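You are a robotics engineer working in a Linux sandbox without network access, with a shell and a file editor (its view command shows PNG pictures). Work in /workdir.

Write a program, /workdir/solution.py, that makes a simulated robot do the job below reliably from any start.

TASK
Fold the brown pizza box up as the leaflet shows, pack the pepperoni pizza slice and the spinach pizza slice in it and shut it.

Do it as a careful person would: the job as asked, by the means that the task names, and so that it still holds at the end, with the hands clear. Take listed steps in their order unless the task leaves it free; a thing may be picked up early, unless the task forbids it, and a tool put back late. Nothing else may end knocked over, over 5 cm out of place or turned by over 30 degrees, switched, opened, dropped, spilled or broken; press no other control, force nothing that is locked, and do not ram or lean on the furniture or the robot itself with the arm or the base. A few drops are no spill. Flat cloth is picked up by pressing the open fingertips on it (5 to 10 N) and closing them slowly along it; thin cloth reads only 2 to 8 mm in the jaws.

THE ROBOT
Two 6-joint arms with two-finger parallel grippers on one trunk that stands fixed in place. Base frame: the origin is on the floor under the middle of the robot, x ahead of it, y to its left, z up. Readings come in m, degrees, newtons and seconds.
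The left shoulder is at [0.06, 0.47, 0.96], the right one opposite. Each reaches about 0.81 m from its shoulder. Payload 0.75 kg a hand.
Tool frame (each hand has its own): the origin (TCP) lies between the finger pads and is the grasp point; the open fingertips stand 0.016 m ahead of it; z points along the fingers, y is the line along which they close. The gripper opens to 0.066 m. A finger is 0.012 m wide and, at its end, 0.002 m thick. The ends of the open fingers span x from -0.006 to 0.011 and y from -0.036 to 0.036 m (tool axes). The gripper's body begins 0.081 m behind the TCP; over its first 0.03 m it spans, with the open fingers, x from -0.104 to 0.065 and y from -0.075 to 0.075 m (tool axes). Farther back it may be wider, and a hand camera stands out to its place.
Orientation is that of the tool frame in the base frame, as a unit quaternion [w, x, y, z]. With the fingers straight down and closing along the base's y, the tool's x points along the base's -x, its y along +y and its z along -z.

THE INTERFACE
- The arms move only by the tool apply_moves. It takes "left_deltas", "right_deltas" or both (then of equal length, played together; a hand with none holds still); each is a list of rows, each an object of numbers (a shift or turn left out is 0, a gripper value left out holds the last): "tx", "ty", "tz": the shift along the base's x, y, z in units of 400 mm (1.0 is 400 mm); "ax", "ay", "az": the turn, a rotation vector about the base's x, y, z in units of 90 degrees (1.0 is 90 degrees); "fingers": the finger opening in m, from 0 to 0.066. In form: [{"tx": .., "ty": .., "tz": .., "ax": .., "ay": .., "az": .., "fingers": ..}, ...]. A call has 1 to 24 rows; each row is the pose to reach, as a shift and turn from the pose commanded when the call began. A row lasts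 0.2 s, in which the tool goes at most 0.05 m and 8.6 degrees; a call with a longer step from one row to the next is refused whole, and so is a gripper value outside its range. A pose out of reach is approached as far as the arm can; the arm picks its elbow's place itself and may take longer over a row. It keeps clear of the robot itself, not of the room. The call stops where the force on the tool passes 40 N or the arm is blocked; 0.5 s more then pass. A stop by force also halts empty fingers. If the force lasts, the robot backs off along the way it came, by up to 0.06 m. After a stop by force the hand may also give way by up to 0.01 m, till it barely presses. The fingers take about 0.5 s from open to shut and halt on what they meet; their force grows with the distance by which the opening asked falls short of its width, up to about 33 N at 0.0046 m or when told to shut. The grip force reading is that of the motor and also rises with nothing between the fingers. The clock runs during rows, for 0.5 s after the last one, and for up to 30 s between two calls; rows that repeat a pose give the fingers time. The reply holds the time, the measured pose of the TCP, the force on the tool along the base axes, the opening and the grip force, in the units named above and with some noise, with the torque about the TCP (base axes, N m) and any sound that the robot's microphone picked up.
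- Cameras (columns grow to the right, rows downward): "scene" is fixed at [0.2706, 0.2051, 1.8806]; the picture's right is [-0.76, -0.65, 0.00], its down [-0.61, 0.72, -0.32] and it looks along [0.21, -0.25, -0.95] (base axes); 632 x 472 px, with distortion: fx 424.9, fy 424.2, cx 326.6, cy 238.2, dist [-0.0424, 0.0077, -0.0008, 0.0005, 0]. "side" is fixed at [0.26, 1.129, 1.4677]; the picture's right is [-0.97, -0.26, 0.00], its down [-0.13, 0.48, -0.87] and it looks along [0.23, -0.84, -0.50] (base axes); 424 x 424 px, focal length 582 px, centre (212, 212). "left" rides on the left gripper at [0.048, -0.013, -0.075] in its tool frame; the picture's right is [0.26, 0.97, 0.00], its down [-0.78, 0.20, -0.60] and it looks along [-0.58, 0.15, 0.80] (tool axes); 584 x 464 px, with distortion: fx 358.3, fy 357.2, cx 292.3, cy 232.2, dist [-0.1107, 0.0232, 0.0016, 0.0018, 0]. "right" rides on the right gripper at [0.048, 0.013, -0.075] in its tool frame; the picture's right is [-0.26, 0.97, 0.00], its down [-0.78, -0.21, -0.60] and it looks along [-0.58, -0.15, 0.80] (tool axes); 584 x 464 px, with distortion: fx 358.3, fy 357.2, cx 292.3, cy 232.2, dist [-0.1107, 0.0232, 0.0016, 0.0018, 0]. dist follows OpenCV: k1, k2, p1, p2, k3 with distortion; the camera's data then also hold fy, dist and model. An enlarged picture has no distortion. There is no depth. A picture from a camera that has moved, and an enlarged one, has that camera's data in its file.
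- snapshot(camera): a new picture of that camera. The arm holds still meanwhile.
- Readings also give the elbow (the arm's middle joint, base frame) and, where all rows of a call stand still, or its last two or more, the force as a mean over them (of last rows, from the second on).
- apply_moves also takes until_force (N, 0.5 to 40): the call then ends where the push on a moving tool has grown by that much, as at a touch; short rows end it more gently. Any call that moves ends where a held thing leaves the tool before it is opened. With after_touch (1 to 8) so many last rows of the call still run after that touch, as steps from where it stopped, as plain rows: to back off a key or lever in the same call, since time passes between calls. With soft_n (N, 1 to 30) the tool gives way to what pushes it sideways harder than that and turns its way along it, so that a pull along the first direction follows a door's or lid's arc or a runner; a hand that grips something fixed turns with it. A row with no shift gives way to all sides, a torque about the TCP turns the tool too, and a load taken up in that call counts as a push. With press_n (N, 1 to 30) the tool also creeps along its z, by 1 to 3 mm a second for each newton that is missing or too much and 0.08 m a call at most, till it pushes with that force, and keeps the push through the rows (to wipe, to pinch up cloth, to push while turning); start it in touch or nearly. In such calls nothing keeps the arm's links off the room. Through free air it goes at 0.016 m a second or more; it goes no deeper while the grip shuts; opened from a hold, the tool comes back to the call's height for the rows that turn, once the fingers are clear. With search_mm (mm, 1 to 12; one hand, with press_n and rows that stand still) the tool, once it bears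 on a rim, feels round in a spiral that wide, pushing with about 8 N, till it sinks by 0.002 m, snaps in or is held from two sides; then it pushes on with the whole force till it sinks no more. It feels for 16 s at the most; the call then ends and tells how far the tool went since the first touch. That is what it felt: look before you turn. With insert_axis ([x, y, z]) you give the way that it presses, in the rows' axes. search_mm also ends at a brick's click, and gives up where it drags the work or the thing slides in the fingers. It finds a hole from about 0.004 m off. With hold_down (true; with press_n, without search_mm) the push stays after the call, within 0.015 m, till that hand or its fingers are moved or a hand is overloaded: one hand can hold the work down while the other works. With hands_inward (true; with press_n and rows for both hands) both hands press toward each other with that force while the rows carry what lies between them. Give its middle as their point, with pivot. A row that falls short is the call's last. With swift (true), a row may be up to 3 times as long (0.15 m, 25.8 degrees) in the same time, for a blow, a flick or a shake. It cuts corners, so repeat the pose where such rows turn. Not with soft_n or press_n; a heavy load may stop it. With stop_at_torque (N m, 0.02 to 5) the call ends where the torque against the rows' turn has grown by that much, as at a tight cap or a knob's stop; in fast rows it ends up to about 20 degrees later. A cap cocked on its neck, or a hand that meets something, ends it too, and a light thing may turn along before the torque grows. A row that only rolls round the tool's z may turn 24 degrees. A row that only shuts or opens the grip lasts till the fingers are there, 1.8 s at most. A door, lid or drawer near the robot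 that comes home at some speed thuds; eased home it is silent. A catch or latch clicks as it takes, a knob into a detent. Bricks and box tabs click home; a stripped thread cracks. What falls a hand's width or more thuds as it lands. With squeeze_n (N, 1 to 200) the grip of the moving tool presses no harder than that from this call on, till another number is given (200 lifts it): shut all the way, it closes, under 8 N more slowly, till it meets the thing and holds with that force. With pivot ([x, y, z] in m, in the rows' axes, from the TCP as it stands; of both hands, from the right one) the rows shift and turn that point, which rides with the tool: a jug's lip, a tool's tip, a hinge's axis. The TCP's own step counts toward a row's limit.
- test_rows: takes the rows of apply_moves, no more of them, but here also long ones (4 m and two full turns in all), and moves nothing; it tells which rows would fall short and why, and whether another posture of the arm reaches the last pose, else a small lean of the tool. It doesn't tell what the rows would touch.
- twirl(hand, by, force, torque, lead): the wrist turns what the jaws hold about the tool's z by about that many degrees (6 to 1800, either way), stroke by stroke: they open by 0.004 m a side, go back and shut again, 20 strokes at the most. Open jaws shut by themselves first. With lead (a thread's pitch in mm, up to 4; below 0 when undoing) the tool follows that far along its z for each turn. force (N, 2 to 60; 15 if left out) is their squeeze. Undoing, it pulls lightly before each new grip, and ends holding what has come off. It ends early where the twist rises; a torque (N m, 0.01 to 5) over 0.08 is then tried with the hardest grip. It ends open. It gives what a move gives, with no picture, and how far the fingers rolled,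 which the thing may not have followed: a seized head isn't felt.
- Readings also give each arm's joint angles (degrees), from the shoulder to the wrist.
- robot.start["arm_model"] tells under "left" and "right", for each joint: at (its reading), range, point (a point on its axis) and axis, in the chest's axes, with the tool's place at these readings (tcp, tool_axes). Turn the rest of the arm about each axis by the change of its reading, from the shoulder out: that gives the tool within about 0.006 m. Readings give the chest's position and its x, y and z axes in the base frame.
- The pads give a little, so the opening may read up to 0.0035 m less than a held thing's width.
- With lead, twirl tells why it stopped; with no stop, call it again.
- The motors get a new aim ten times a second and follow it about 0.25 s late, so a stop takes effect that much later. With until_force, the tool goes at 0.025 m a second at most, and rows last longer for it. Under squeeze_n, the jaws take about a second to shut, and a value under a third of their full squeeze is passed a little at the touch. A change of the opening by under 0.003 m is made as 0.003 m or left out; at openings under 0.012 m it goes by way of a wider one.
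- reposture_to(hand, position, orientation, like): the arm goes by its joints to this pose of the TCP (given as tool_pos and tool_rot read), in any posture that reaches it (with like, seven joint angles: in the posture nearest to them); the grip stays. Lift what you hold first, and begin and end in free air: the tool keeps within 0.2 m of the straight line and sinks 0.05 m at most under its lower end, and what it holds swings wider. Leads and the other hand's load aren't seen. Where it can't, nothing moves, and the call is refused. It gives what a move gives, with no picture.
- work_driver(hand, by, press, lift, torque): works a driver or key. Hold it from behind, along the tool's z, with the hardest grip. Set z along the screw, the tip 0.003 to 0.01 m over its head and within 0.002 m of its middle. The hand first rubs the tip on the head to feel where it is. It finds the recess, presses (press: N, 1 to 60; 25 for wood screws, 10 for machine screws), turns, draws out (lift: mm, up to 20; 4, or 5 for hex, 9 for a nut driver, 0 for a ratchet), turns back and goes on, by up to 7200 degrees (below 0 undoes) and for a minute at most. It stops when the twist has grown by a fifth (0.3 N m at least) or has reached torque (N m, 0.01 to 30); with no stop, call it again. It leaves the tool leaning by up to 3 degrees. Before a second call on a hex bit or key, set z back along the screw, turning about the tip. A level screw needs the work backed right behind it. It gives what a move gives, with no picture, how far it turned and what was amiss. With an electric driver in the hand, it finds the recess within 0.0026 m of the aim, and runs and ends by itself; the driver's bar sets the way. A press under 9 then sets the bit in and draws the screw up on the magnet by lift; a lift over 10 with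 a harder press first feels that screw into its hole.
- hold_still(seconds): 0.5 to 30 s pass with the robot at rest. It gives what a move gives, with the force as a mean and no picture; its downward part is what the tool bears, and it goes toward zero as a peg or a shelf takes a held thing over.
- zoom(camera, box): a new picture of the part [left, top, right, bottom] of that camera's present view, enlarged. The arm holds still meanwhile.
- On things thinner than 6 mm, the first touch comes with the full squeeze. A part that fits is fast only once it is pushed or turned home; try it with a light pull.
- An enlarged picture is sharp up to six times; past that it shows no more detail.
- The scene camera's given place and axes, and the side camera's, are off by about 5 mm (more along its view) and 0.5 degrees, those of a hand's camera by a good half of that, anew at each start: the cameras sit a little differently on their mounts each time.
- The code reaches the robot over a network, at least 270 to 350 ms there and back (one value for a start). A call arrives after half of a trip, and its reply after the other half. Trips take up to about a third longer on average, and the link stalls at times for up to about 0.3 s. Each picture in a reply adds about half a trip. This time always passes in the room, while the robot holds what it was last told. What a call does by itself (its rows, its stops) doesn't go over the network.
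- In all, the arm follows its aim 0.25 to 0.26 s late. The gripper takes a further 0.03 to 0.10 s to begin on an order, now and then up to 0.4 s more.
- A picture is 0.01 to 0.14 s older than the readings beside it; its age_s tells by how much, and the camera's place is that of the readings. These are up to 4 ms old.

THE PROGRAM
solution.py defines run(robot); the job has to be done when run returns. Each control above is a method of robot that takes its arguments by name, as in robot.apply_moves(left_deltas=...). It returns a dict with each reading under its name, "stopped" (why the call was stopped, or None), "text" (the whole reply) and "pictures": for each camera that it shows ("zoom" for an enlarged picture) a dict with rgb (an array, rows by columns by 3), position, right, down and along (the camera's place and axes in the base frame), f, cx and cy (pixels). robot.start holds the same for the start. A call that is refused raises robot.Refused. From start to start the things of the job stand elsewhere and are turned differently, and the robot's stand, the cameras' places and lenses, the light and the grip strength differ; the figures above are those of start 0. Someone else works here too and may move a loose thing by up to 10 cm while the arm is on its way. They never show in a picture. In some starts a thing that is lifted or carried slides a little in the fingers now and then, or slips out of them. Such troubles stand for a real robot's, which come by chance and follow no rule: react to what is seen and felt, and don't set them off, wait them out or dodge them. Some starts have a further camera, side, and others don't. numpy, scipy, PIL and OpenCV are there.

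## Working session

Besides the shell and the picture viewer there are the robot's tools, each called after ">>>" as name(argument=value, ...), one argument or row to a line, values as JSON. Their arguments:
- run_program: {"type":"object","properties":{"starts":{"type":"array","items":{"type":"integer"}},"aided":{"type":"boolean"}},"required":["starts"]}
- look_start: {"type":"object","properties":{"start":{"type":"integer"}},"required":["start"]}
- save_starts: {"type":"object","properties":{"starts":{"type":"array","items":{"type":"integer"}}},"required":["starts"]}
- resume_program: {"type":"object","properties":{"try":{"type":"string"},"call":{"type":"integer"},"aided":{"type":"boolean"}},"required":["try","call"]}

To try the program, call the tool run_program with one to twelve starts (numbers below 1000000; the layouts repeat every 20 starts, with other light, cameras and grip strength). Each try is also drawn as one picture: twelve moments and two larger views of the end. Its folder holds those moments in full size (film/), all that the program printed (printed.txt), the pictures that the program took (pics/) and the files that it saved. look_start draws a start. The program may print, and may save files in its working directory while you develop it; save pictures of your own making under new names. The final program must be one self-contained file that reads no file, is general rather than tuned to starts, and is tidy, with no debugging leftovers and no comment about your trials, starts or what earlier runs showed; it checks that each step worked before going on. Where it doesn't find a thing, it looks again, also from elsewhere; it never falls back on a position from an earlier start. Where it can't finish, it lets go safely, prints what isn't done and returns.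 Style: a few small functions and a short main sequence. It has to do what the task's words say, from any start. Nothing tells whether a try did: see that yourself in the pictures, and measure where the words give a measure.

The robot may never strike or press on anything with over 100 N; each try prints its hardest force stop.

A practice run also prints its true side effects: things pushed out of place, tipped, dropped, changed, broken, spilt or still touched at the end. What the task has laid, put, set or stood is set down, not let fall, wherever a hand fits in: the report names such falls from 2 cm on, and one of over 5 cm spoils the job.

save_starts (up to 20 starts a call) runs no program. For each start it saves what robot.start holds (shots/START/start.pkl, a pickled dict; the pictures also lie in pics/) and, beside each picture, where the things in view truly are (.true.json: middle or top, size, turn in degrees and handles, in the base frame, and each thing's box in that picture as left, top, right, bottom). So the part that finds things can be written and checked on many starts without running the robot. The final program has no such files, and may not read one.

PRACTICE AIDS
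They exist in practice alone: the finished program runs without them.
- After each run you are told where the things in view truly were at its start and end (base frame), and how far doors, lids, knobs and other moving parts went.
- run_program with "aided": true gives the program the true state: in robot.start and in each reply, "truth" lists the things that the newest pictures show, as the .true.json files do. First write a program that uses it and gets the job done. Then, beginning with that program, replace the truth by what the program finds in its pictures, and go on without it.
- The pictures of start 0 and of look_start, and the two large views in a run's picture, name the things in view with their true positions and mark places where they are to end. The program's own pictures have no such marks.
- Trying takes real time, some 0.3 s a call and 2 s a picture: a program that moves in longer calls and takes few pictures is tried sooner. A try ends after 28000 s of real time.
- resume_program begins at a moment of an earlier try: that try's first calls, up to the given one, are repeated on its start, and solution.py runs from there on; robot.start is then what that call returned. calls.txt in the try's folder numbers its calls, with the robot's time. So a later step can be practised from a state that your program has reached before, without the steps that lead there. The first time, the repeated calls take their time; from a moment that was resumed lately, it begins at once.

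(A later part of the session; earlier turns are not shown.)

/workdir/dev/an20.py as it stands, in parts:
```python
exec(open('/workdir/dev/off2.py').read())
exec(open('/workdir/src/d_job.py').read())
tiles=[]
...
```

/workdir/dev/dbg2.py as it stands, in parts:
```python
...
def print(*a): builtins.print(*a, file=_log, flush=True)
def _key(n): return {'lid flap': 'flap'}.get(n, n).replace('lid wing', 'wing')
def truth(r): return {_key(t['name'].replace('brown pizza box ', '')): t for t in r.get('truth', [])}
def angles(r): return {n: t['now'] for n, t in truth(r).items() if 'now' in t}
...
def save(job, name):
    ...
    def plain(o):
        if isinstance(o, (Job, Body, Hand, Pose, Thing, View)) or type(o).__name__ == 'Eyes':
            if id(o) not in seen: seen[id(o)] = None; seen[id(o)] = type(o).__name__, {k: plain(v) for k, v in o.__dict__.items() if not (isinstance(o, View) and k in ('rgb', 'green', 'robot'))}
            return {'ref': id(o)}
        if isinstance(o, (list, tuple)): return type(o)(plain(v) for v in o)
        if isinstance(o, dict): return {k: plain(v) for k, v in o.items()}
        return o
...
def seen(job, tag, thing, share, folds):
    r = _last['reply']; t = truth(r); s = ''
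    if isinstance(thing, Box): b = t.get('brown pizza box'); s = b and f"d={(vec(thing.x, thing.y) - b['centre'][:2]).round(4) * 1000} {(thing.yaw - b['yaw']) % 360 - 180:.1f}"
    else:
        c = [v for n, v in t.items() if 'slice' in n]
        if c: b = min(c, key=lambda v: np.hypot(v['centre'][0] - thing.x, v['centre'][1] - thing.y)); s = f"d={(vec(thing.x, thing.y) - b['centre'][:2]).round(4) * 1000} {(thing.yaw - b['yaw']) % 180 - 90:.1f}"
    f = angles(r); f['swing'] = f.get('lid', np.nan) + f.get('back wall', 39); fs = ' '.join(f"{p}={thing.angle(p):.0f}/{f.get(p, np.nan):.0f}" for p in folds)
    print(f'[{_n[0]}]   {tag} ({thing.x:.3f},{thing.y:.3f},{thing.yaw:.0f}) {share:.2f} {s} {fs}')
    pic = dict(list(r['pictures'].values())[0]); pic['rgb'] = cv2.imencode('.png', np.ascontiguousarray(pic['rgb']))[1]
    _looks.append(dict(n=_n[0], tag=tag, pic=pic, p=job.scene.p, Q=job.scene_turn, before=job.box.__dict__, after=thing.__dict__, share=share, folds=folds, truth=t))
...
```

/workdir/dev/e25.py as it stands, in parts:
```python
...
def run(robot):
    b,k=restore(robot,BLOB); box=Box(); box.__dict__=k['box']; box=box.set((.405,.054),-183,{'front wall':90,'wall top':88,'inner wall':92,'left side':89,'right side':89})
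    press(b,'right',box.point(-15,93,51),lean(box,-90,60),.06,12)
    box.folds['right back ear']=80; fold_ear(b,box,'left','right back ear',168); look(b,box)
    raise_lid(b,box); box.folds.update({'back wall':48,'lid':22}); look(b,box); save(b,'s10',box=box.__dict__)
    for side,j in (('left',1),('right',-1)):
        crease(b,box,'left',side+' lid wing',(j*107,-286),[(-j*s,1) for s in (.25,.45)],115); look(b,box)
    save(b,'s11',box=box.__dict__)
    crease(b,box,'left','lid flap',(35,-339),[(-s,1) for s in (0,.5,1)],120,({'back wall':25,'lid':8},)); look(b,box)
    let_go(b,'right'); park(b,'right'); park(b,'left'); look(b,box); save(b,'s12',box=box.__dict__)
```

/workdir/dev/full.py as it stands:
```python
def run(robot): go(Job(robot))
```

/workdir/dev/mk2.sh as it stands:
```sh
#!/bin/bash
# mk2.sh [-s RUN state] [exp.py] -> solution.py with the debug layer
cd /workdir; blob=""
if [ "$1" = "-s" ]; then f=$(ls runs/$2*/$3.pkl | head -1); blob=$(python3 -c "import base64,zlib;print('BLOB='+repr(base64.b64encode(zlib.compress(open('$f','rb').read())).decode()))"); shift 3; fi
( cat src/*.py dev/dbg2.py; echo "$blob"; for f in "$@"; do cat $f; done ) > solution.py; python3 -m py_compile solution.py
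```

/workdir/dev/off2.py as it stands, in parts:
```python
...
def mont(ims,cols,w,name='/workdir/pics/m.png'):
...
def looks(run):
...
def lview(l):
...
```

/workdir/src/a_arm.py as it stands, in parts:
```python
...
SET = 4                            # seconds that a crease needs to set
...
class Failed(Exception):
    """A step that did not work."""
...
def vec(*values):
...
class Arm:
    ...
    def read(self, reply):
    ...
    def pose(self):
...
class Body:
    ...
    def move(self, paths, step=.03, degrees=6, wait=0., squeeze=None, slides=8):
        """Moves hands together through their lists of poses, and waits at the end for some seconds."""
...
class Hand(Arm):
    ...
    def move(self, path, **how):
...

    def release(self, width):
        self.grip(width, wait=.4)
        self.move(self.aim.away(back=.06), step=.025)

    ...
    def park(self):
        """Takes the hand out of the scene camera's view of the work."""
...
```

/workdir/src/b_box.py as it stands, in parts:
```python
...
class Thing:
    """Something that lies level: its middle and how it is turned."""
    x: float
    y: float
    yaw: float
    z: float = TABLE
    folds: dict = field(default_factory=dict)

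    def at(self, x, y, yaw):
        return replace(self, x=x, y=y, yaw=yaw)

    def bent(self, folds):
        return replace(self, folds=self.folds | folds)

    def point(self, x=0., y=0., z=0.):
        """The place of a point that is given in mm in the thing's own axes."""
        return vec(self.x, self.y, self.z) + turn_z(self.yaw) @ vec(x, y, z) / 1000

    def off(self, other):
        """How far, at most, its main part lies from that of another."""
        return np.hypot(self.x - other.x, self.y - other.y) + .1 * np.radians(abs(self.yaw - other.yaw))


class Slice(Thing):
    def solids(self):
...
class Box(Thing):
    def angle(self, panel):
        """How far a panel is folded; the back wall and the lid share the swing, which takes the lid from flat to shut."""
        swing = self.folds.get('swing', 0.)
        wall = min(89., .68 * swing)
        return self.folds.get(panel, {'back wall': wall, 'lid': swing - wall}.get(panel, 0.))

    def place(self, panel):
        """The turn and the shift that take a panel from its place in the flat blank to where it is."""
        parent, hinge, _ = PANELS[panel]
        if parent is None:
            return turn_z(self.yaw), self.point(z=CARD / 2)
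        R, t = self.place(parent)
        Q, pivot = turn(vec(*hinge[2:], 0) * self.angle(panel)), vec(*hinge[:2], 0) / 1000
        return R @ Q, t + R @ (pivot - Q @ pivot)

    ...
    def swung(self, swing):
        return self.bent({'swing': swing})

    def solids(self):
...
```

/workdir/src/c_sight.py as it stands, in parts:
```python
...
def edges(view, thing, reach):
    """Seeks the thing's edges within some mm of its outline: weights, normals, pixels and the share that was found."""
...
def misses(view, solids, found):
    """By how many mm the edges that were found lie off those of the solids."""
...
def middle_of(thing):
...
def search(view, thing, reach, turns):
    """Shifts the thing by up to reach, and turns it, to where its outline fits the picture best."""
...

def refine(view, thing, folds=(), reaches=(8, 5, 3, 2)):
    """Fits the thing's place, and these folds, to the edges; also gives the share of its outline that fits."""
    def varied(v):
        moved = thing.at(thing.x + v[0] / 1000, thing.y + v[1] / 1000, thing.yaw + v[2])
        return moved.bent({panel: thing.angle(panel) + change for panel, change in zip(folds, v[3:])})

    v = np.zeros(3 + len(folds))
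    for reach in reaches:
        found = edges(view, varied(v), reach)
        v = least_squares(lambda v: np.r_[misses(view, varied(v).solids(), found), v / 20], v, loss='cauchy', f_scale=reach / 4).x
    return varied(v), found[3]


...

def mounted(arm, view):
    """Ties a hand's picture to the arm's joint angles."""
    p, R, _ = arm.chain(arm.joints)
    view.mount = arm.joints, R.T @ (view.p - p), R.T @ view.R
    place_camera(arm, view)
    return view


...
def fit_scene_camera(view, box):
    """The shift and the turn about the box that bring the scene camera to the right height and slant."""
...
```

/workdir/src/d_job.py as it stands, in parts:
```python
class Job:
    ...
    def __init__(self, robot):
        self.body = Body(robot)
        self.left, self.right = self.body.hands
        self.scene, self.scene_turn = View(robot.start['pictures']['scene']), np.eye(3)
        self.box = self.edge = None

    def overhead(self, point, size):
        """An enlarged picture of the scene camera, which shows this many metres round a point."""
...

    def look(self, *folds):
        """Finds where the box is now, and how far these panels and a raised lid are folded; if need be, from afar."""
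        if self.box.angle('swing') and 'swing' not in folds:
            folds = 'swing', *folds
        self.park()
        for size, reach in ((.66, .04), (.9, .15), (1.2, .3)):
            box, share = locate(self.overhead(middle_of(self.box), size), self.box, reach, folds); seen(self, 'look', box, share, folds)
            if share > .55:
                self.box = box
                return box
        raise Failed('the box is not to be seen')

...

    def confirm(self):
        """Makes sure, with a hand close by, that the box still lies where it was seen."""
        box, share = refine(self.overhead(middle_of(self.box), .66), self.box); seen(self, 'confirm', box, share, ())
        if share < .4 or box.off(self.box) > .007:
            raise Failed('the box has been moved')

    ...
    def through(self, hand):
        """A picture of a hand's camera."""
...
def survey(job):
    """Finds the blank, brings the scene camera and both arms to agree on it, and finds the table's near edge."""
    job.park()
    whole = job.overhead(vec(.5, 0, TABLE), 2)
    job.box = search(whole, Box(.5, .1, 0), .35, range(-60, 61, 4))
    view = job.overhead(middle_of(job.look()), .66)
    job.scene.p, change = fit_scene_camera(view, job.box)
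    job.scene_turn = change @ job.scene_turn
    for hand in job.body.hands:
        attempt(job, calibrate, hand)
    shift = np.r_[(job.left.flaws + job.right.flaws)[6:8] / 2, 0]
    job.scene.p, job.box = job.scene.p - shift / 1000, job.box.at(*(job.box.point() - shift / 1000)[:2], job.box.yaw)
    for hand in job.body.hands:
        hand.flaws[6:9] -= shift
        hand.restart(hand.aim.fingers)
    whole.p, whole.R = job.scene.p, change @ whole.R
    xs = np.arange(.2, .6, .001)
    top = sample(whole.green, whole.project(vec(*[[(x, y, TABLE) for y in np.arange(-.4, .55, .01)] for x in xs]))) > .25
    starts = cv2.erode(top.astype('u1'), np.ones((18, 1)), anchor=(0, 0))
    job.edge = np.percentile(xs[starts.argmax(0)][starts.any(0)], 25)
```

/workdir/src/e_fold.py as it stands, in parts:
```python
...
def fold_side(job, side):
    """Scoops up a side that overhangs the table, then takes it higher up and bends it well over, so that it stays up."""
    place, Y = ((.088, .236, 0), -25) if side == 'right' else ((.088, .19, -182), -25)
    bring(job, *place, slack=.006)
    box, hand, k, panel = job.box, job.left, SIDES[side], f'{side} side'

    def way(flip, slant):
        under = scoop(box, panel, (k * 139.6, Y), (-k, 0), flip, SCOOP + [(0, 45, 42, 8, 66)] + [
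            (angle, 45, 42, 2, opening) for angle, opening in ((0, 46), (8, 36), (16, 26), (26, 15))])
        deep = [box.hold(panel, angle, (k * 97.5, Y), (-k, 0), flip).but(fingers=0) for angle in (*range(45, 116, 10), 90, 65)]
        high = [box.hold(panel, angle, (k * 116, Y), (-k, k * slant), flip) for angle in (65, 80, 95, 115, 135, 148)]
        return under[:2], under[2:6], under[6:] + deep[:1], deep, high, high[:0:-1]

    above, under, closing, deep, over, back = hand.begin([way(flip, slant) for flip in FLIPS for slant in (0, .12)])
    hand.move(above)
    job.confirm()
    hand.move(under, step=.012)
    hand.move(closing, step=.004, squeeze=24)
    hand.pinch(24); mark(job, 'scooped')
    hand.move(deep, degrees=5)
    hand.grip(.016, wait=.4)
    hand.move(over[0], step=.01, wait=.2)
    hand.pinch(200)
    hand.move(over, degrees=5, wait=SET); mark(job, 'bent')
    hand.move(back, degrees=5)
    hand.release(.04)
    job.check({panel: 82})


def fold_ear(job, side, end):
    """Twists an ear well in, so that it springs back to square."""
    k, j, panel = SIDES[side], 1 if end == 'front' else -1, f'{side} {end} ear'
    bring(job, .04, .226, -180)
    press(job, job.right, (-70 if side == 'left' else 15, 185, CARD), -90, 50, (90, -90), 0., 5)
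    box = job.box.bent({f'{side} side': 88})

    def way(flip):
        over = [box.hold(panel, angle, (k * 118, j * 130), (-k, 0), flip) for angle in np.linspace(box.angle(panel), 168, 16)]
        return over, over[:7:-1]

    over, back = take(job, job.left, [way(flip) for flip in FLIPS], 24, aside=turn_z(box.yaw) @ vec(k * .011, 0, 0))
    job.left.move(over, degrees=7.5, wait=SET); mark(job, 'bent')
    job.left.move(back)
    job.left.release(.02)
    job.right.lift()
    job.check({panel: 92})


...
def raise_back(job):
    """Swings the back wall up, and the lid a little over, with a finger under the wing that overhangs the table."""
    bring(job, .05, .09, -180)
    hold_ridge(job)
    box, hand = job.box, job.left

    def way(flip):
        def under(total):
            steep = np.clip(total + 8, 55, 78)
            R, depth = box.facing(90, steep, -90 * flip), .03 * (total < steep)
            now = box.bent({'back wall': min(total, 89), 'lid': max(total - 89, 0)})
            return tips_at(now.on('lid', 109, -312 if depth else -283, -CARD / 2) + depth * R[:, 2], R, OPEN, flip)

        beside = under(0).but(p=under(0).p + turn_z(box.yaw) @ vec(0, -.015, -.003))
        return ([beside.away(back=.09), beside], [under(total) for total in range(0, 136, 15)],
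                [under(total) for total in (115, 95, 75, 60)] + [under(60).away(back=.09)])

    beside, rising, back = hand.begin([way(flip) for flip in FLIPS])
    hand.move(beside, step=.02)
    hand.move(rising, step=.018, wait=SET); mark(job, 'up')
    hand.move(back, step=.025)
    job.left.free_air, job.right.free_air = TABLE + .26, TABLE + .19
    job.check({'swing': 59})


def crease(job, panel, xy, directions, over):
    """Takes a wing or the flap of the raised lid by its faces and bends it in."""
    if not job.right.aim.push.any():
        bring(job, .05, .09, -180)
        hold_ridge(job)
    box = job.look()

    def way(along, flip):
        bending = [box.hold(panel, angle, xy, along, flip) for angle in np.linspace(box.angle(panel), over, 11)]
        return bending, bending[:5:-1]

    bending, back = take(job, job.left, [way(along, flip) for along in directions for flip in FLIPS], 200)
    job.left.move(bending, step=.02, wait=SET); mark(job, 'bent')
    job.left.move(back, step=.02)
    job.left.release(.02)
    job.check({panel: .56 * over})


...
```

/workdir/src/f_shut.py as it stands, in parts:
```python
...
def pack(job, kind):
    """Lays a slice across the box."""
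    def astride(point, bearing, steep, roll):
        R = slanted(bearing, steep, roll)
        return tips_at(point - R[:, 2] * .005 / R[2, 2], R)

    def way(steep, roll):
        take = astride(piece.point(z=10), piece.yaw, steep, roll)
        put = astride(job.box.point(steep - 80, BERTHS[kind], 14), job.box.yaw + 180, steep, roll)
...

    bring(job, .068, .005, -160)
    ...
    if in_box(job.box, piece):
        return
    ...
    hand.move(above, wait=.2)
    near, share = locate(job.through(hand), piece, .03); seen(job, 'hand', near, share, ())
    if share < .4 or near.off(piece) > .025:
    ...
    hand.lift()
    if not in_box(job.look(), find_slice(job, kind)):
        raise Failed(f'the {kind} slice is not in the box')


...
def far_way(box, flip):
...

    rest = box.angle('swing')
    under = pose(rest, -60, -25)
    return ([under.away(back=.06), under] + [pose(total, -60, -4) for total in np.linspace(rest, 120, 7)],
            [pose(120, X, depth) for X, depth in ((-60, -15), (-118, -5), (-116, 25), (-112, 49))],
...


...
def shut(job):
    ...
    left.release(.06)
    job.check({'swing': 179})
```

```bash
cd /workdir; for s in 26 27 30; do echo "## $s"; sed -n '/== 2/,$p' runs/077_start$s/log.txt | grep -v SAVED| cut -c1-170 | tail -32; done; for s in 22 25 28; do echo "## $s"; grep -E "^[a-z_]+: |STOP|FAILED|end:|MISS" runs/077_start$s/log.txt | cut -c1-200;  tail -2 runs/077_start$s/log.txt; done
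```

```text
## 26
== 2 fold_ear left front
[188]   look (0.438,0.195,-180) 0.98 d=[ 3.3 -7.3] -1.2 
[191]   confirm (0.438,0.195,-180) 0.98 d=[ 3.5 -7.4] -1.2 
[199]   look (0.390,0.223,-180) 0.98 d=[ 4.6 -7.5] -1.4 
[202]   confirm (0.390,0.223,-180) 0.98 d=[ 4.8 -7.2] -1.3 
[206]   confirm (0.389,0.223,-180) 0.97 d=[ 3.5 -7.9] -1.3 
[212] bent: lfe=155 ls=83 ([0.38, 0.23], -178, 0) l[-1 -5  3]F[ 2 -5 -4]w4 r[-1  3  1]F[1 0 8]w0
[221]   look (0.384,0.223,-179) 0.98 d=[ 4.4 -7. ] -1.1 left front ear=49/nan
fold_ear: the left front ear has not stayed folded
[222] MISS:  ([0.38, 0.23], -178, 0) 
[224]   look (0.384,0.223,-179) 0.93 d=[ 4.5 -7.2] -1.1 
[227]   confirm (0.385,0.223,-179) 0.94 d=[ 4.9 -7. ] -1.0 
[231]   confirm (0.385,0.224,-179) 0.97 d=[ 4.2 -6.8] -0.9 
fold_ear: the left hand missed the card
[234] MISS: lfe=88 ([0.381, 0.232], -178, 0) l[2 0 0]F[-3  4  3]w0 r[1 3 1]F[-5 -5 11]w0
[244]   look (0.385,0.219,-179) 0.93 d=[ 4.3 -7.2] -1.3 
[247]   confirm (0.386,0.219,-179) 0.93 d=[ 4.7 -7.4] -1.2 
[251]   confirm (0.385,0.219,-179) 0.96 d=[ 4.4 -7.3] -1.2 
fold_ear: the left hand missed the card
[254] MISS:  ([0.381, 0.226], -178, 0) l[ 2  0 -1]F[-3  4  2]w0 r[0 2 1]F[-6 -7 12]w0
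[264]   look (0.385,0.213,-180) 0.94 d=[ 3.7 -7.4] -0.8 
[267]   confirm (0.385,0.213,-180) 0.93 d=[ 4.1 -7.4] -0.6 
[271]   confirm (0.385,0.213,-180) 0.97 d=[ 3.7 -7.2] -0.7 
fold_ear: the left hand missed the card
[274] MISS:  ([0.381, 0.22], -179, 0) l[ 2 -1 -1]F[-4  4  3]w0 r[-1  2  1]F[-4 -4 10]w0
FAILED the left hand missed the card
[284] failed:  ([0.38, 0.213], -179, 0) 
## 27
[201]   look (0.432,0.192,-182) 0.98 d=[-0.5 -6.6] -1.0 
[204]   confirm (0.432,0.192,-182) 0.97 d=[-0.3 -6.8] -1.0 
[212]   look (0.383,0.225,-180) 0.99 d=[ 0.5 -6. ] -1.4 
[215]   confirm (0.383,0.225,-180) 0.98 d=[ 0.6 -6. ] -1.4 
[219]   confirm (0.383,0.225,-180) 0.94 d=[-0.  -6.6] -1.3 
[225] bent: lfe=155 ls=84 ([0.374, 0.232], -177, 0) l[-3 -6  3]F[ 3 -6 -5]w3 r[-1  4  1]F[-3 -2  8]w0
[234]   look (0.377,0.226,-179) 0.98 d=[ 0.  -6.7] -0.8 left front ear=92/nan
== 3 fold_ear left back
[235]   look (0.377,0.226,-179) 0.99 d=[ 0.  -6.6] -0.8 
[238]   confirm (0.377,0.226,-179) 0.98 d=[-0.  -6.6] -0.8 
[242]   confirm (0.377,0.227,-179) 0.97 d=[ 0.2 -6.4] -0.7 
[248] bent: lbe=154 lfe=87 ([0.379, 0.234], -178, 0) l[6 5 1]F[ 7 -2 -3]w4 r[0 3 1]F[-2 -4 10]w0
[257]   look (0.379,0.227,-179) 0.98 d=[ 0.6 -6.9] -1.0 left back ear=15/90
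fold_ear: the left back ear has not stayed folded
[258] MISS: lbe=90 ([0.378, 0.234], -178, 0) 
[260]   look (0.379,0.227,-179) 0.97 d=[ 0.8 -7. ] -1.0 
[263]   confirm (0.379,0.227,-179) 0.97 d=[ 0.8 -6.9] -1.0 
[267]   confirm (0.379,0.227,-179) 0.96 d=[ 0.  -6.6] -0.9 
fold_ear: the left hand missed the card
[270] MISS:  ([0.379, 0.234], -178, 0) l[0 1 1]F[-2  2  1]w0 r[-1  3  1]F[-6 -6 10]w0
[280]   look (0.379,0.222,-179) 0.98 d=[-0.2 -6.9] -1.4 
[283]   confirm (0.379,0.222,-179) 0.97 d=[-0.3 -6.6] -1.4 
[287]   confirm (0.379,0.223,-179) 0.96 d=[-0.  -6.3] -1.3 
fold_ear: the left hand missed the card
[290] MISS:  ([0.379, 0.229], -178, 0) l[-2  1  0]F[-1  0  1]w0 r[-1  2  1]F[-4 -5 10]w0
[300]   look (0.378,0.217,-180) 0.98 d=[ 0.5 -6.5] -0.8 
[303]   confirm (0.378,0.218,-180) 0.97 d=[ 0.4 -6.5] -0.8 
[307]   confirm (0.379,0.218,-180) 0.97 d=[-0.1 -6. ] -0.7 
fold_ear: the left hand missed the card
[310] MISS:  ([0.379, 0.224], -179, 0) l[0 0 0]F[-5  2  3]w0 r[-1  3  1]F[-3 -3 10]w0
FAILED the left hand missed the card
[320] failed:  ([0.378, 0.218], -180, 0) 
## 30
== 2 fold_ear left front
[189]   look (0.441,0.186,-181) 0.98 d=[-3.3 -0.1] 0.5 
[192]   confirm (0.441,0.186,-181) 0.94 d=[-3.3 -0.2] 0.5 
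[200]   look (0.390,0.226,-180) 0.96 d=[-2.4  0.1] 0.6 
[203]   confirm (0.389,0.226,-180) 0.94 d=[-2.5  0.1] 0.5 
[207]   confirm (0.390,0.227,-180) 0.96 d=[-2.6 -0.1] 0.8 
[213] bent: lfe=157 ls=85 ([0.383, 0.224], -177, 0) l[-1 -4  1]F[ 4 -6 -6]w3 r[1 3 0]F[-1 -1  9]w0
[222]   look (0.385,0.226,-178) 0.91 d=[-3.3 -0.3] 0.5 left front ear=40/nan
fold_ear: the left front ear has not stayed folded
[223] MISS:  ([0.388, 0.226], -179, 0) 
[225]   look (0.385,0.226,-178) 0.88 d=[-3.2 -0.4] 0.5 
[228]   confirm (0.385,0.225,-179) 0.86 d=[-3.4 -0.5] 0.5 
[232]   confirm (0.385,0.226,-178) 0.94 d=[-2.7 -0. ] 0.8 
fold_ear: the left hand missed the card
[235] MISS: lfe=89 ls=83 ([0.388, 0.226], -179, 0) l[ 1 -1  0]F[-4  5  3]w1 r[1 2 0]F[-5 -4 10]w0
[245]   look (0.384,0.220,-179) 0.86 d=[-2.5  0.1] 0.0 
[248]   confirm (0.384,0.220,-179) 0.86 d=[-2.5  0. ] 0.0 
[252]   confirm (0.385,0.220,-179) 0.94 d=[-2.7 -0.8] 0.3 
fold_ear: the left hand missed the card
[255] MISS:  ([0.388, 0.221], -179, 0) l[1 0 1]F[-5  7  3]w0 r[0 1 0]F[-2 -3 10]w0
[265]   look (0.384,0.214,-179) 0.90 d=[-3.  -0.6] 0.6 
[268]   confirm (0.384,0.214,-179) 0.88 d=[-3.  -0.6] 0.6 
[272]   confirm (0.385,0.215,-179) 0.94 d=[-1.9 -0. ] 0.9 
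fold_ear: the left hand missed the card
[275] MISS:  ([0.387, 0.215], -180, 0) l[1 1 0]F[-3  5  2]w0 r[0 2 0]F[-4 -4 11]w0
FAILED the left hand missed the card
[285] failed:  ([0.387, 0.21], -180, 0) 
## 22
STOP 286 stopped in row 1 (right hand): the held thing left the tool; the commanded pose is now the measured one
[546] end:  ([0.425, 0.029], -159, 0) 
[545]   look (0.424,0.030,-158) 0.81 d=[-1.4  0.8] 0.5 swing=176/nan
[546] end:  ([0.425, 0.029], -159, 0) 
## 25
STOP 565 stopped in row 1 (right hand): the held thing left the tool; the commanded pose is now the measured one
[585] end:  ([0.433, 0.033], -160, 0) 
[584]   look (0.434,0.032,-160) 0.84 d=[ 1.  -1.3] 0.5 swing=184/nan
[585] end:  ([0.433, 0.033], -160, 0) 
## 28
STOP 280 stopped in row 2 (right hand): the held thing left the tool; the commanded pose is now the measured one
STOP 286 stopped in row 3 (right hand): the held thing left the tool; the commanded pose is now the measured one
[547] end:  ([0.427, 0.031], -159, 0) 
[546]   look (0.431,0.028,-159) 0.73 d=[ 3.6 -3.1] -0.0 swing=178/nan
[547] end:  ([0.427, 0.031], -159, 0) 
```

```bash
cd /workdir; cat > /tmp/e1.py <<'E'
exec(open('/workdir/dev/off2.py').read())
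L=looks('077'); last=None; ims=[]
for l in L:
    if l['folds'] and 'ear' in l['folds'][0]:
        p=l['folds'][0]; o=[]
        for m in (last,l):
            v=lview(m); b=Box(**m['after'])
            o.append([edges(v,b.bent({p:a}),r)[3] for r in (3,1.5) for a in (0,90)])
        o=np.array(o); print(l['run'],l['n'],p,'before',(o[0,1::2]-o[0,::2]).round(3),'after',(o[1,1::2]-o[1,::2]).round(3))
        if p=='right back ear': ims.append(np.clip(np.moveaxis(v.rgb,0,2)-8,0,255).astype('u1'))
    if l['tag']=='look': last=l
mont(ims,2,640)
E
python3 /tmp/e1.py
```

```text
077_start22 186 left front ear before [ 0.008 -0.022] after [0.019 0.035]
077_start22 209 left back ear before [-0.008 -0.002] after [0.028 0.028]
077_start22 232 right front ear before [-0.022 -0.05 ] after [0.054 0.055]
077_start22 255 right back ear before [-0.026 -0.031] after [0.03  0.028]
077_start25 223 left front ear before [-0.001  0.016] after [-0.001  0.021]
077_start25 246 left back ear before [-0.     0.004] after [0.006 0.013]
077_start25 269 right front ear before [-0.019 -0.039] after [0.051 0.051]
077_start25 292 right back ear before [-0.022 -0.027] after [0.027 0.028]
077_start26 221 left front ear before [ 0.    -0.023] after [0.043 0.049]
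077_start27 234 left front ear before [-0.001  0.003] after [-0.001  0.001]
077_start27 257 left back ear before [ 0.    -0.005] after [0.004 0.009]
077_start28 185 left front ear before [-0.025 -0.03 ] after [0.06  0.041]
077_start28 208 left back ear before [-0.017 -0.014] after [0.032 0.032]
077_start28 231 right front ear before [-0.048 -0.072] after [0.059 0.061]
077_start28 254 right back ear before [-0.018 -0.022] after [0.027 0.03 ]
077_start30 222 left front ear before [-0.017 -0.01 ] after [0.067 0.062]
```

View /workdir/pics/m.png

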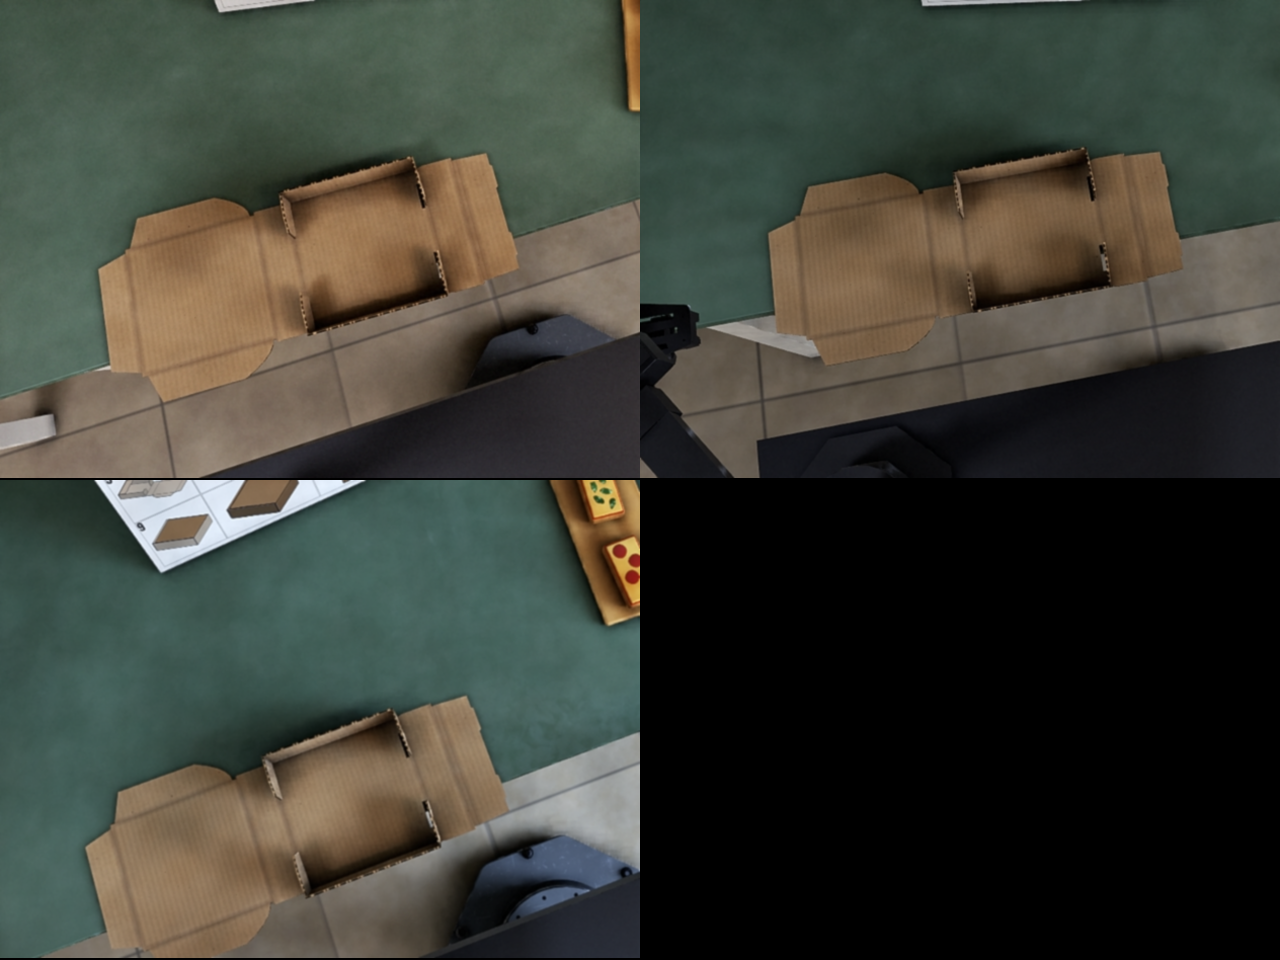

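```bash
cd /workdir; cat > /tmp/e1.py <<'E'
exec(open('/workdir/dev/off2.py').read())
L=looks('077'); last=None; ims=[]
for l in L:
    f=[p for p in l['folds'] if p!='swing']
    if f:
        p=f[0]; o=[]; want=l['before']['folds'][p]
        for m in (last,l):
            v=lview(m); b=Box(**m['after']).bent(l['before']['folds']); b=refine(v,b,['swing'] if b.angle('swing') else [])[0]
            A=np.arange(0,want-20,3.); s=[edges(v,b.bent({p:a}),3)[3] for a in A]; s0=max(edges(v,b.bent({p:a}),3)[3] for a in np.arange(want-18,96,3.))
            o.append(f'{max(s)-s0:+.3f}@{A[np.argmax(s)]:.0f}')
        print(l['run'][-2:],l['n'],p,want,'before',o[0],'after',o[1])
    if l['tag']=='look': last=l
E
python3 /tmp/e1.py
```

```text
22 118 right side 82 before +0.111@12 after -0.210@60
22 152 left side 82 before +0.117@0 after -0.203@57
22 186 left front ear 92 before +0.000@69 after +0.005@27
22 209 left back ear 92 before +0.003@0 after +0.000@54
22 232 right front ear 92 before +0.013@0 after -0.001@63
22 255 right back ear 92 before +0.029@3 after -0.000@69
22 301 front wall 33 before -0.033@0 after -0.168@9
22 347 front wall 90 before -0.055@42 after -0.219@3
22 396 left wing 64.4 before +0.018@0 after -0.099@42
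22 411 right wing 64.4 before +0.048@0 after -0.091@42
22 425 flap 67.2 before +0.100@0 after -0.006@45
25 155 right side 82 before +0.124@0 after -0.195@60
25 189 left side 82 before +0.136@15 after -0.209@60
25 223 left front ear 92 before +0.000@0 after +0.000@0
25 246 left back ear 92 before +0.000@3 after +0.000@3
25 269 right front ear 92 before +0.014@0 after -0.005@60
25 292 right back ear 92 before +0.022@3 after -0.002@66
25 335 front wall 33 before -0.023@3 after -0.152@6
25 384 front wall 90 before +0.008@39 after -0.218@12
25 433 left wing 64.4 before +0.085@0 after -0.110@42
25 448 right wing 64.4 before +0.063@0 after -0.071@0
25 462 flap 67.2 before +0.153@0 after +0.000@39
26 153 right side 82 before +0.199@6 after -0.205@60
26 187 left side 82 before +0.180@0 after -0.212@57
26 221 left front ear 92 before +0.000@18 after +0.000@18
27 166 right side 82 before +0.149@3 after -0.216@60
27 200 left side 82 before +0.139@0 after -0.208@60
27 234 left front ear 92 before +0.001@0 after +0.001@0
27 257 left back ear 92 before +0.000@12 after +0.000@3
28 117 right side 82 before +0.154@15 after -0.199@60
28 151 left side 82 before +0.121@0 after -0.200@33
28 185 left front ear 92 before +0.014@0 after +0.000@45
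28 208 left back ear 92 before +0.017@0 after +0.000@48
28 231 right front ear 92 before +0.024@0 after -0.001@66
28 254 right back ear 92 before +0.018@3 after -0.000@63
28 299 front wall 33 before -0.006@0 after -0.155@12
28 349 front wall 90 before +0.041@39 after -0.245@15
28 398 left wing 64.4 before -0.005@0 after -0.119@39
28 413 right wing 64.4 before +0.060@0 after -0.115@42
28 427 flap 67.2 before +0.186@0 after +0.002@45
30 154 right side 82 before +0.115@0 after -0.193@60
30 188 left side 82 before +0.131@0 after -0.215@42
30 222 left front ear 92 before +0.010@0 after -0.003@42
```

```bash
cd /workdir; cat > dev/sub.py <<'E'
def sub(f,a,b,n=1):
    f='/workdir/'+(f if '/' in f else [x for x in ('src/a_arm.py','src/b_box.py','src/c_sight.py','src/d_job.py','src/e_fold.py','src/f_shut.py','src/g_main.py') if x[4]==f][0])
    s=open(f).read(); assert s.count(a)>=1,(f,a); s=s.replace(a,b) if n==0 else s.replace(a,b,n); open(f,'w').write(s)
def between(f,a,b,new):
    f='/workdir/'+(f if '/' in f else [x for x in ('src/a_arm.py','src/b_box.py','src/c_sight.py','src/d_job.py','src/e_fold.py','src/f_shut.py','src/g_main.py') if x[4]==f][0])
    s=open(f).read(); i=s.index(a); j=s.index(b,i) if b else len(s); open(f,'w').write(s[:i]+new+s[j:])
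E
python3 - <<'E'
exec(open('/workdir/dev/sub.py').read())
between('c','def refine(','def mounted(','''def refine(view, thing, reaches=(8, 5, 3, 2)):
    """Fits the thing's place, and the swing of a raised lid, to the edges; also gives the share of its outline that fits."""
    def varied(v):
        moved = thing.at(thing.x + v[0] / 1000, thing.y + v[1] / 1000, thing.yaw + v[2])
        return replace(moved, swing=thing.swing and thing.swing + v[3])

    v = np.zeros(4)
    for reach in reaches:
        found = edges(view, varied(v), reach)
        v = least_squares(lambda v: np.r_[misses(view, varied(v).solids(), found), v / 20], v, loss='cauchy', f_scale=reach / 4).x
    return varied(v), found[3]


def locate(view, thing, reach, turns):
    """The best of the fits from where the thing should be and from where a search puts it, with the lid swung any way."""
    starts = [thing, search(view, thing, reach, turns)]
    if thing.swing:
        starts += [max((replace(start, swing=swing) for swing in range(3, 183, 3)), key=lambda box: edges(view, box, 4)[3])
                   for start in starts]
    return max((refine(view, start) for start in starts), key=lambda fit: fit[1])


''')
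sub('b','''    folds: dict = field(default_factory=dict)
''','''    folds: dict = field(default_factory=dict)
    swing: float = 0.              # of a lid: 0 is flat, 180 is shut
''')
between('b','    def angle(self, panel):','    def place','''    def angle(self, panel):
        """How far a panel is folded; the back wall and the lid share the swing."""
        wall = min(89., .68 * self.swing)
        return self.folds.get(panel, {'back wall': wall, 'lid': self.swing - wall}.get(panel, 0.))

''')
sub('b',"return self.bent({'swing': swing})","return replace(self, swing=swing)")
between('d','    def look(','    def confirm','''    def look(self):
        """Finds where the box is now; if need be, from afar and turned any way."""
        self.park()
        for size, reach, turns in ((.66, .04, range(-8, 9, 4)), (.9, .15, range(-36, 37, 4)),
                                   (1.2, .3, np.arange(-270, 90, 4) - self.box.yaw)):
            self.view = self.overhead(middle_of(self.box), size)
            box, share = locate(self.view, self.box, reach, turns); seen(self, 'look', box, share, ['swing'] * (box.swing > 0))
            if share > .55:
                self.box = box
                return box
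        raise Failed('the box is not to be seen')

    def check(self, folds):
        """Makes sure that new folds have stayed: the box as it was must not fit the picture better."""
        before, self.box = self.box.folds, self.box.bent(folds)
        was = replace(self.look(), folds=before); print('      check', round(refine(self.view, was)[1] - refine(self.view, self.box)[1], 3))
        if refine(self.view, was)[1] > refine(self.view, self.box)[1] + .02:
            self.box = was
            raise Failed(f'the {next(iter(folds))} has not stayed folded')

    def check_lid(self, swing):
        self.box = self.box.swung(swing)
        if self.look().swing < swing - 12:
            raise Failed('the lid has sprung back')

''')
sub('d','self.box = self.edge = None','self.box = self.edge = self.view = None')
sub('d','''    view = job.overhead(middle_of(job.look()), .66)
    job.scene.p, change = fit_scene_camera(view, job.box)''','''    job.look()
    job.scene.p, change = fit_scene_camera(job.view, job.box)''')
sub('e',"job.check({'swing': 59})","job.check_lid(59)")
sub('f',"job.check({'swing': 179})","job.check_lid(180)")
sub('f',"    rest = box.angle('swing')\n    under = pose(rest,","    under = pose(box.swing,")
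sub('f',"np.linspace(rest, 120, 7)","np.linspace(box.swing, 120, 7)")
sub('f',"locate(job.through(hand), piece, .03)","locate(job.through(hand), piece, .03, range(-8, 9, 4))")
sub('a','''    def release(self, width):''','''    def bend(self, path, **how):
        """Takes the pinched card along a path, and holds it there till its crease has set."""
        self.move(path, wait=SET, **how)
        if self.width < .001:
            raise Failed(f'the {self.name} hand has lost the card')

    def release(self, width):''')
sub('e',"hand.move(over, degrees=5, wait=SET)","hand.bend(over, degrees=5)")
sub('e',"job.left.move(over, degrees=7.5, wait=SET)","job.left.bend(over, degrees=7.5)")
sub('e',"job.left.move(bending, step=.02, wait=SET)","job.left.bend(bending, step=.02)")
sub('dev/dbg2.py','''f"{p}={thing.angle(p):.0f}/''','''f"{p}={thing.swing:.0f}/''')
sub('dev/dbg2.py',"('rgb', 'green', 'robot'))}","('rgb', 'green', 'robot'))}")
E
grep -n "refine(" src/*.py | cut -c1-170; dev/mk2.sh dev/full.py
```

```text
src/c_sight.py:112:def refine(view, thing, reaches=(8, 5, 3, 2)):
src/c_sight.py:131:    return max((refine(view, start) for start in starts), key=lambda fit: fit[1])
src/d_job.py:37:        was = replace(self.look(), folds=before); print('      check', round(refine(self.view, was)[1] - refine(self.view, self.box)[1], 3))
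src/d_job.py:38:        if refine(self.view, was)[1] > refine(self.view, self.box)[1] + .02:
src/d_job.py:49:        box, share = refine(self.overhead(middle_of(self.box), .66), self.box); seen(self, 'confirm', box, share, ())
src/d_job.py:93:        shown = refine(view, search(view, box, .06, range(-9, 10, 3)), reaches=(16, 12))[0] if len(sights) < 2 else box
src/f_shut.py:23:            piece, share = refine(view, piece, reaches=(4, 3, 2)); seen(job, topping(view, piece), piece, share, ())
src/f_shut.py:27:                return refine(view, replace(piece, z=TABLE))[0] if on_table else piece
```

```bash
cd /workdir; python3 - <<'E'
exec(open('/workdir/dev/sub.py').read())
sub('c','key=lambda fit: fit[1])','key=lambda fit: fit[1] - abs(fit[0].swing - thing.swing) / 2000)')
E
cat > /tmp/e1.py <<'E'
exec(open('/workdir/dev/off2.py').read())
for l in looks('077')[::1]:
    if l['tag']=='look' and 'swing' in l['folds'] and (l['n']%3==0 or l['before']['folds']['swing']>100):
        v=lview(l); b=Box(**l['before']); f=dict(b.folds); sw=f.pop('swing'); t=l['truth']['brown pizza box']; o=''
        for s0 in (59,180):
            t0=time.time(); r,s=locate(v,replace(b,folds=f,swing=s0),.04,range(-8,9,4))
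            o+=f' | {r.swing:.0f} {s:.2f} {((vec(r.x,r.y)-t["centre"][:2])*1000).round(1)} {(r.yaw-t["yaw"])%360-180:.1f} {time.time()-t0:.1f}s'
        print(l['run'],l['n'],round(sw),o)
E
python3 /tmp/e1.py
```

```text
077_start22 381 59  | 63 0.93 [0.6 0.3] -0.2 4.3s | 63 0.92 [0.6 0.3] -0.2 4.1s
077_start22 396 63  | 59 0.99 [1.5 1.2] 0.3 2.4s | 59 0.99 [1.5 1.2] 0.3 2.9s
077_start22 411 59  | 59 0.96 [1.2 1. ] 0.3 2.6s | 59 0.96 [1.2 1. ] 0.3 4.2s
077_start22 429 57  | 56 0.97 [1.4 0. ] 0.6 2.6s | 56 0.97 [1.4 0. ] 0.6 3.2s
077_start22 474 56  | 56 0.94 [1.5 1.4] 0.6 2.5s | 56 0.95 [1.5 1.4] 0.6 2.4s
077_start22 545 179  | 176 0.81 [-1.5  0.9] 0.6 2.6s | 189 0.83 [-0.9  1. ] 0.8 2.8s
077_start25 462 60  | 59 0.95 [ 1.5 -1.2] 0.3 2.3s | 59 0.95 [ 1.5 -1.2] 0.3 2.4s
077_start25 477 58  | 58 0.97 [ 1.3 -1. ] 0.5 2.4s | 58 0.97 [ 1.3 -1. ] 0.5 2.6s
077_start25 492 58  | 57 0.98 [ 1.6 -0.9] 0.4 2.5s | 58 0.98 [ 1.6 -0.8] 0.4 2.4s
077_start25 522 57  | 57 0.97 [ 1.9 -1.5] 0.3 2.5s | 57 0.97 [ 1.9 -1.5] 0.3 2.5s
077_start25 584 179  | 177 0.81 [-1.3 -2.2] 0.6 2.7s | 184 0.84 [ 1.1 -1.3] 0.7 2.6s
077_start28 384 59  | 63 0.83 [10.5 -2.1] 0.0 2.3s | 63 0.83 [10.5 -2. ] 0.0 2.6s
077_start28 399 60  | 60 0.92 [11.1 -1.8] -0.2 2.3s | 60 0.92 [11.1 -1.8] -0.2 2.3s
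077_start28 414 59  | 59 0.87 [10.5 -1.6] -0.3 2.3s | 59 0.87 [10.5 -1.7] -0.3 2.9s
077_start28 459 57  | 57 0.90 [10.4 -1.1] -0.2 2.1s | 57 0.90 [10.5 -1.2] -0.2 2.8s
077_start28 474 57  | 57 0.90 [10.5 -1.2] -0.2 2.2s | 57 0.90 [10.5 -1.2] -0.2 2.3s
077_start28 546 179  | 197 0.81 [ 8.4 -1.3] 0.7 2.3s | 197 0.82 [ 8.4 -1.3] 0.7 2.5s
```

```bash
cd /workdir; python3 - <<'E'
exec(open('/workdir/dev/sub.py').read())
sub('f',"    job.check_lid(180)","    job.box = box.swung(180)\n    job.check({'flap': 90, 'left wing': 90, 'right wing': 90})\n    job.check_lid(180)")
sub('d','swing - 12','swing - 15')
E
cat > dev/S.sh <<'E'
#!/bin/bash
# S.sh RUN : trouble lines of all starts
cd /workdir; for d in runs/$1*; do echo "## $(basename $d) $(cat $d/printed.txt 2>/dev/null | tail -3 | cut -c1-200)"; [ -f $d/log.txt ] && awk '/^==/{s=$0} /^[a-z_]+: |FAILED|MISS|Traceback/||(/^STOP/&&!/held thing left/)||(/^STOP/&&s~/pack|side|ear|wing|flap/){if(s!=p)print s; p=s; print "   " substr($0,1,190)} /home:|end:/{print "   " substr($0,1,150)}' $d/log.txt; done
E
chmod +x dev/S.sh; dev/mk2.sh dev/full.py
```

```text
(no output)
```

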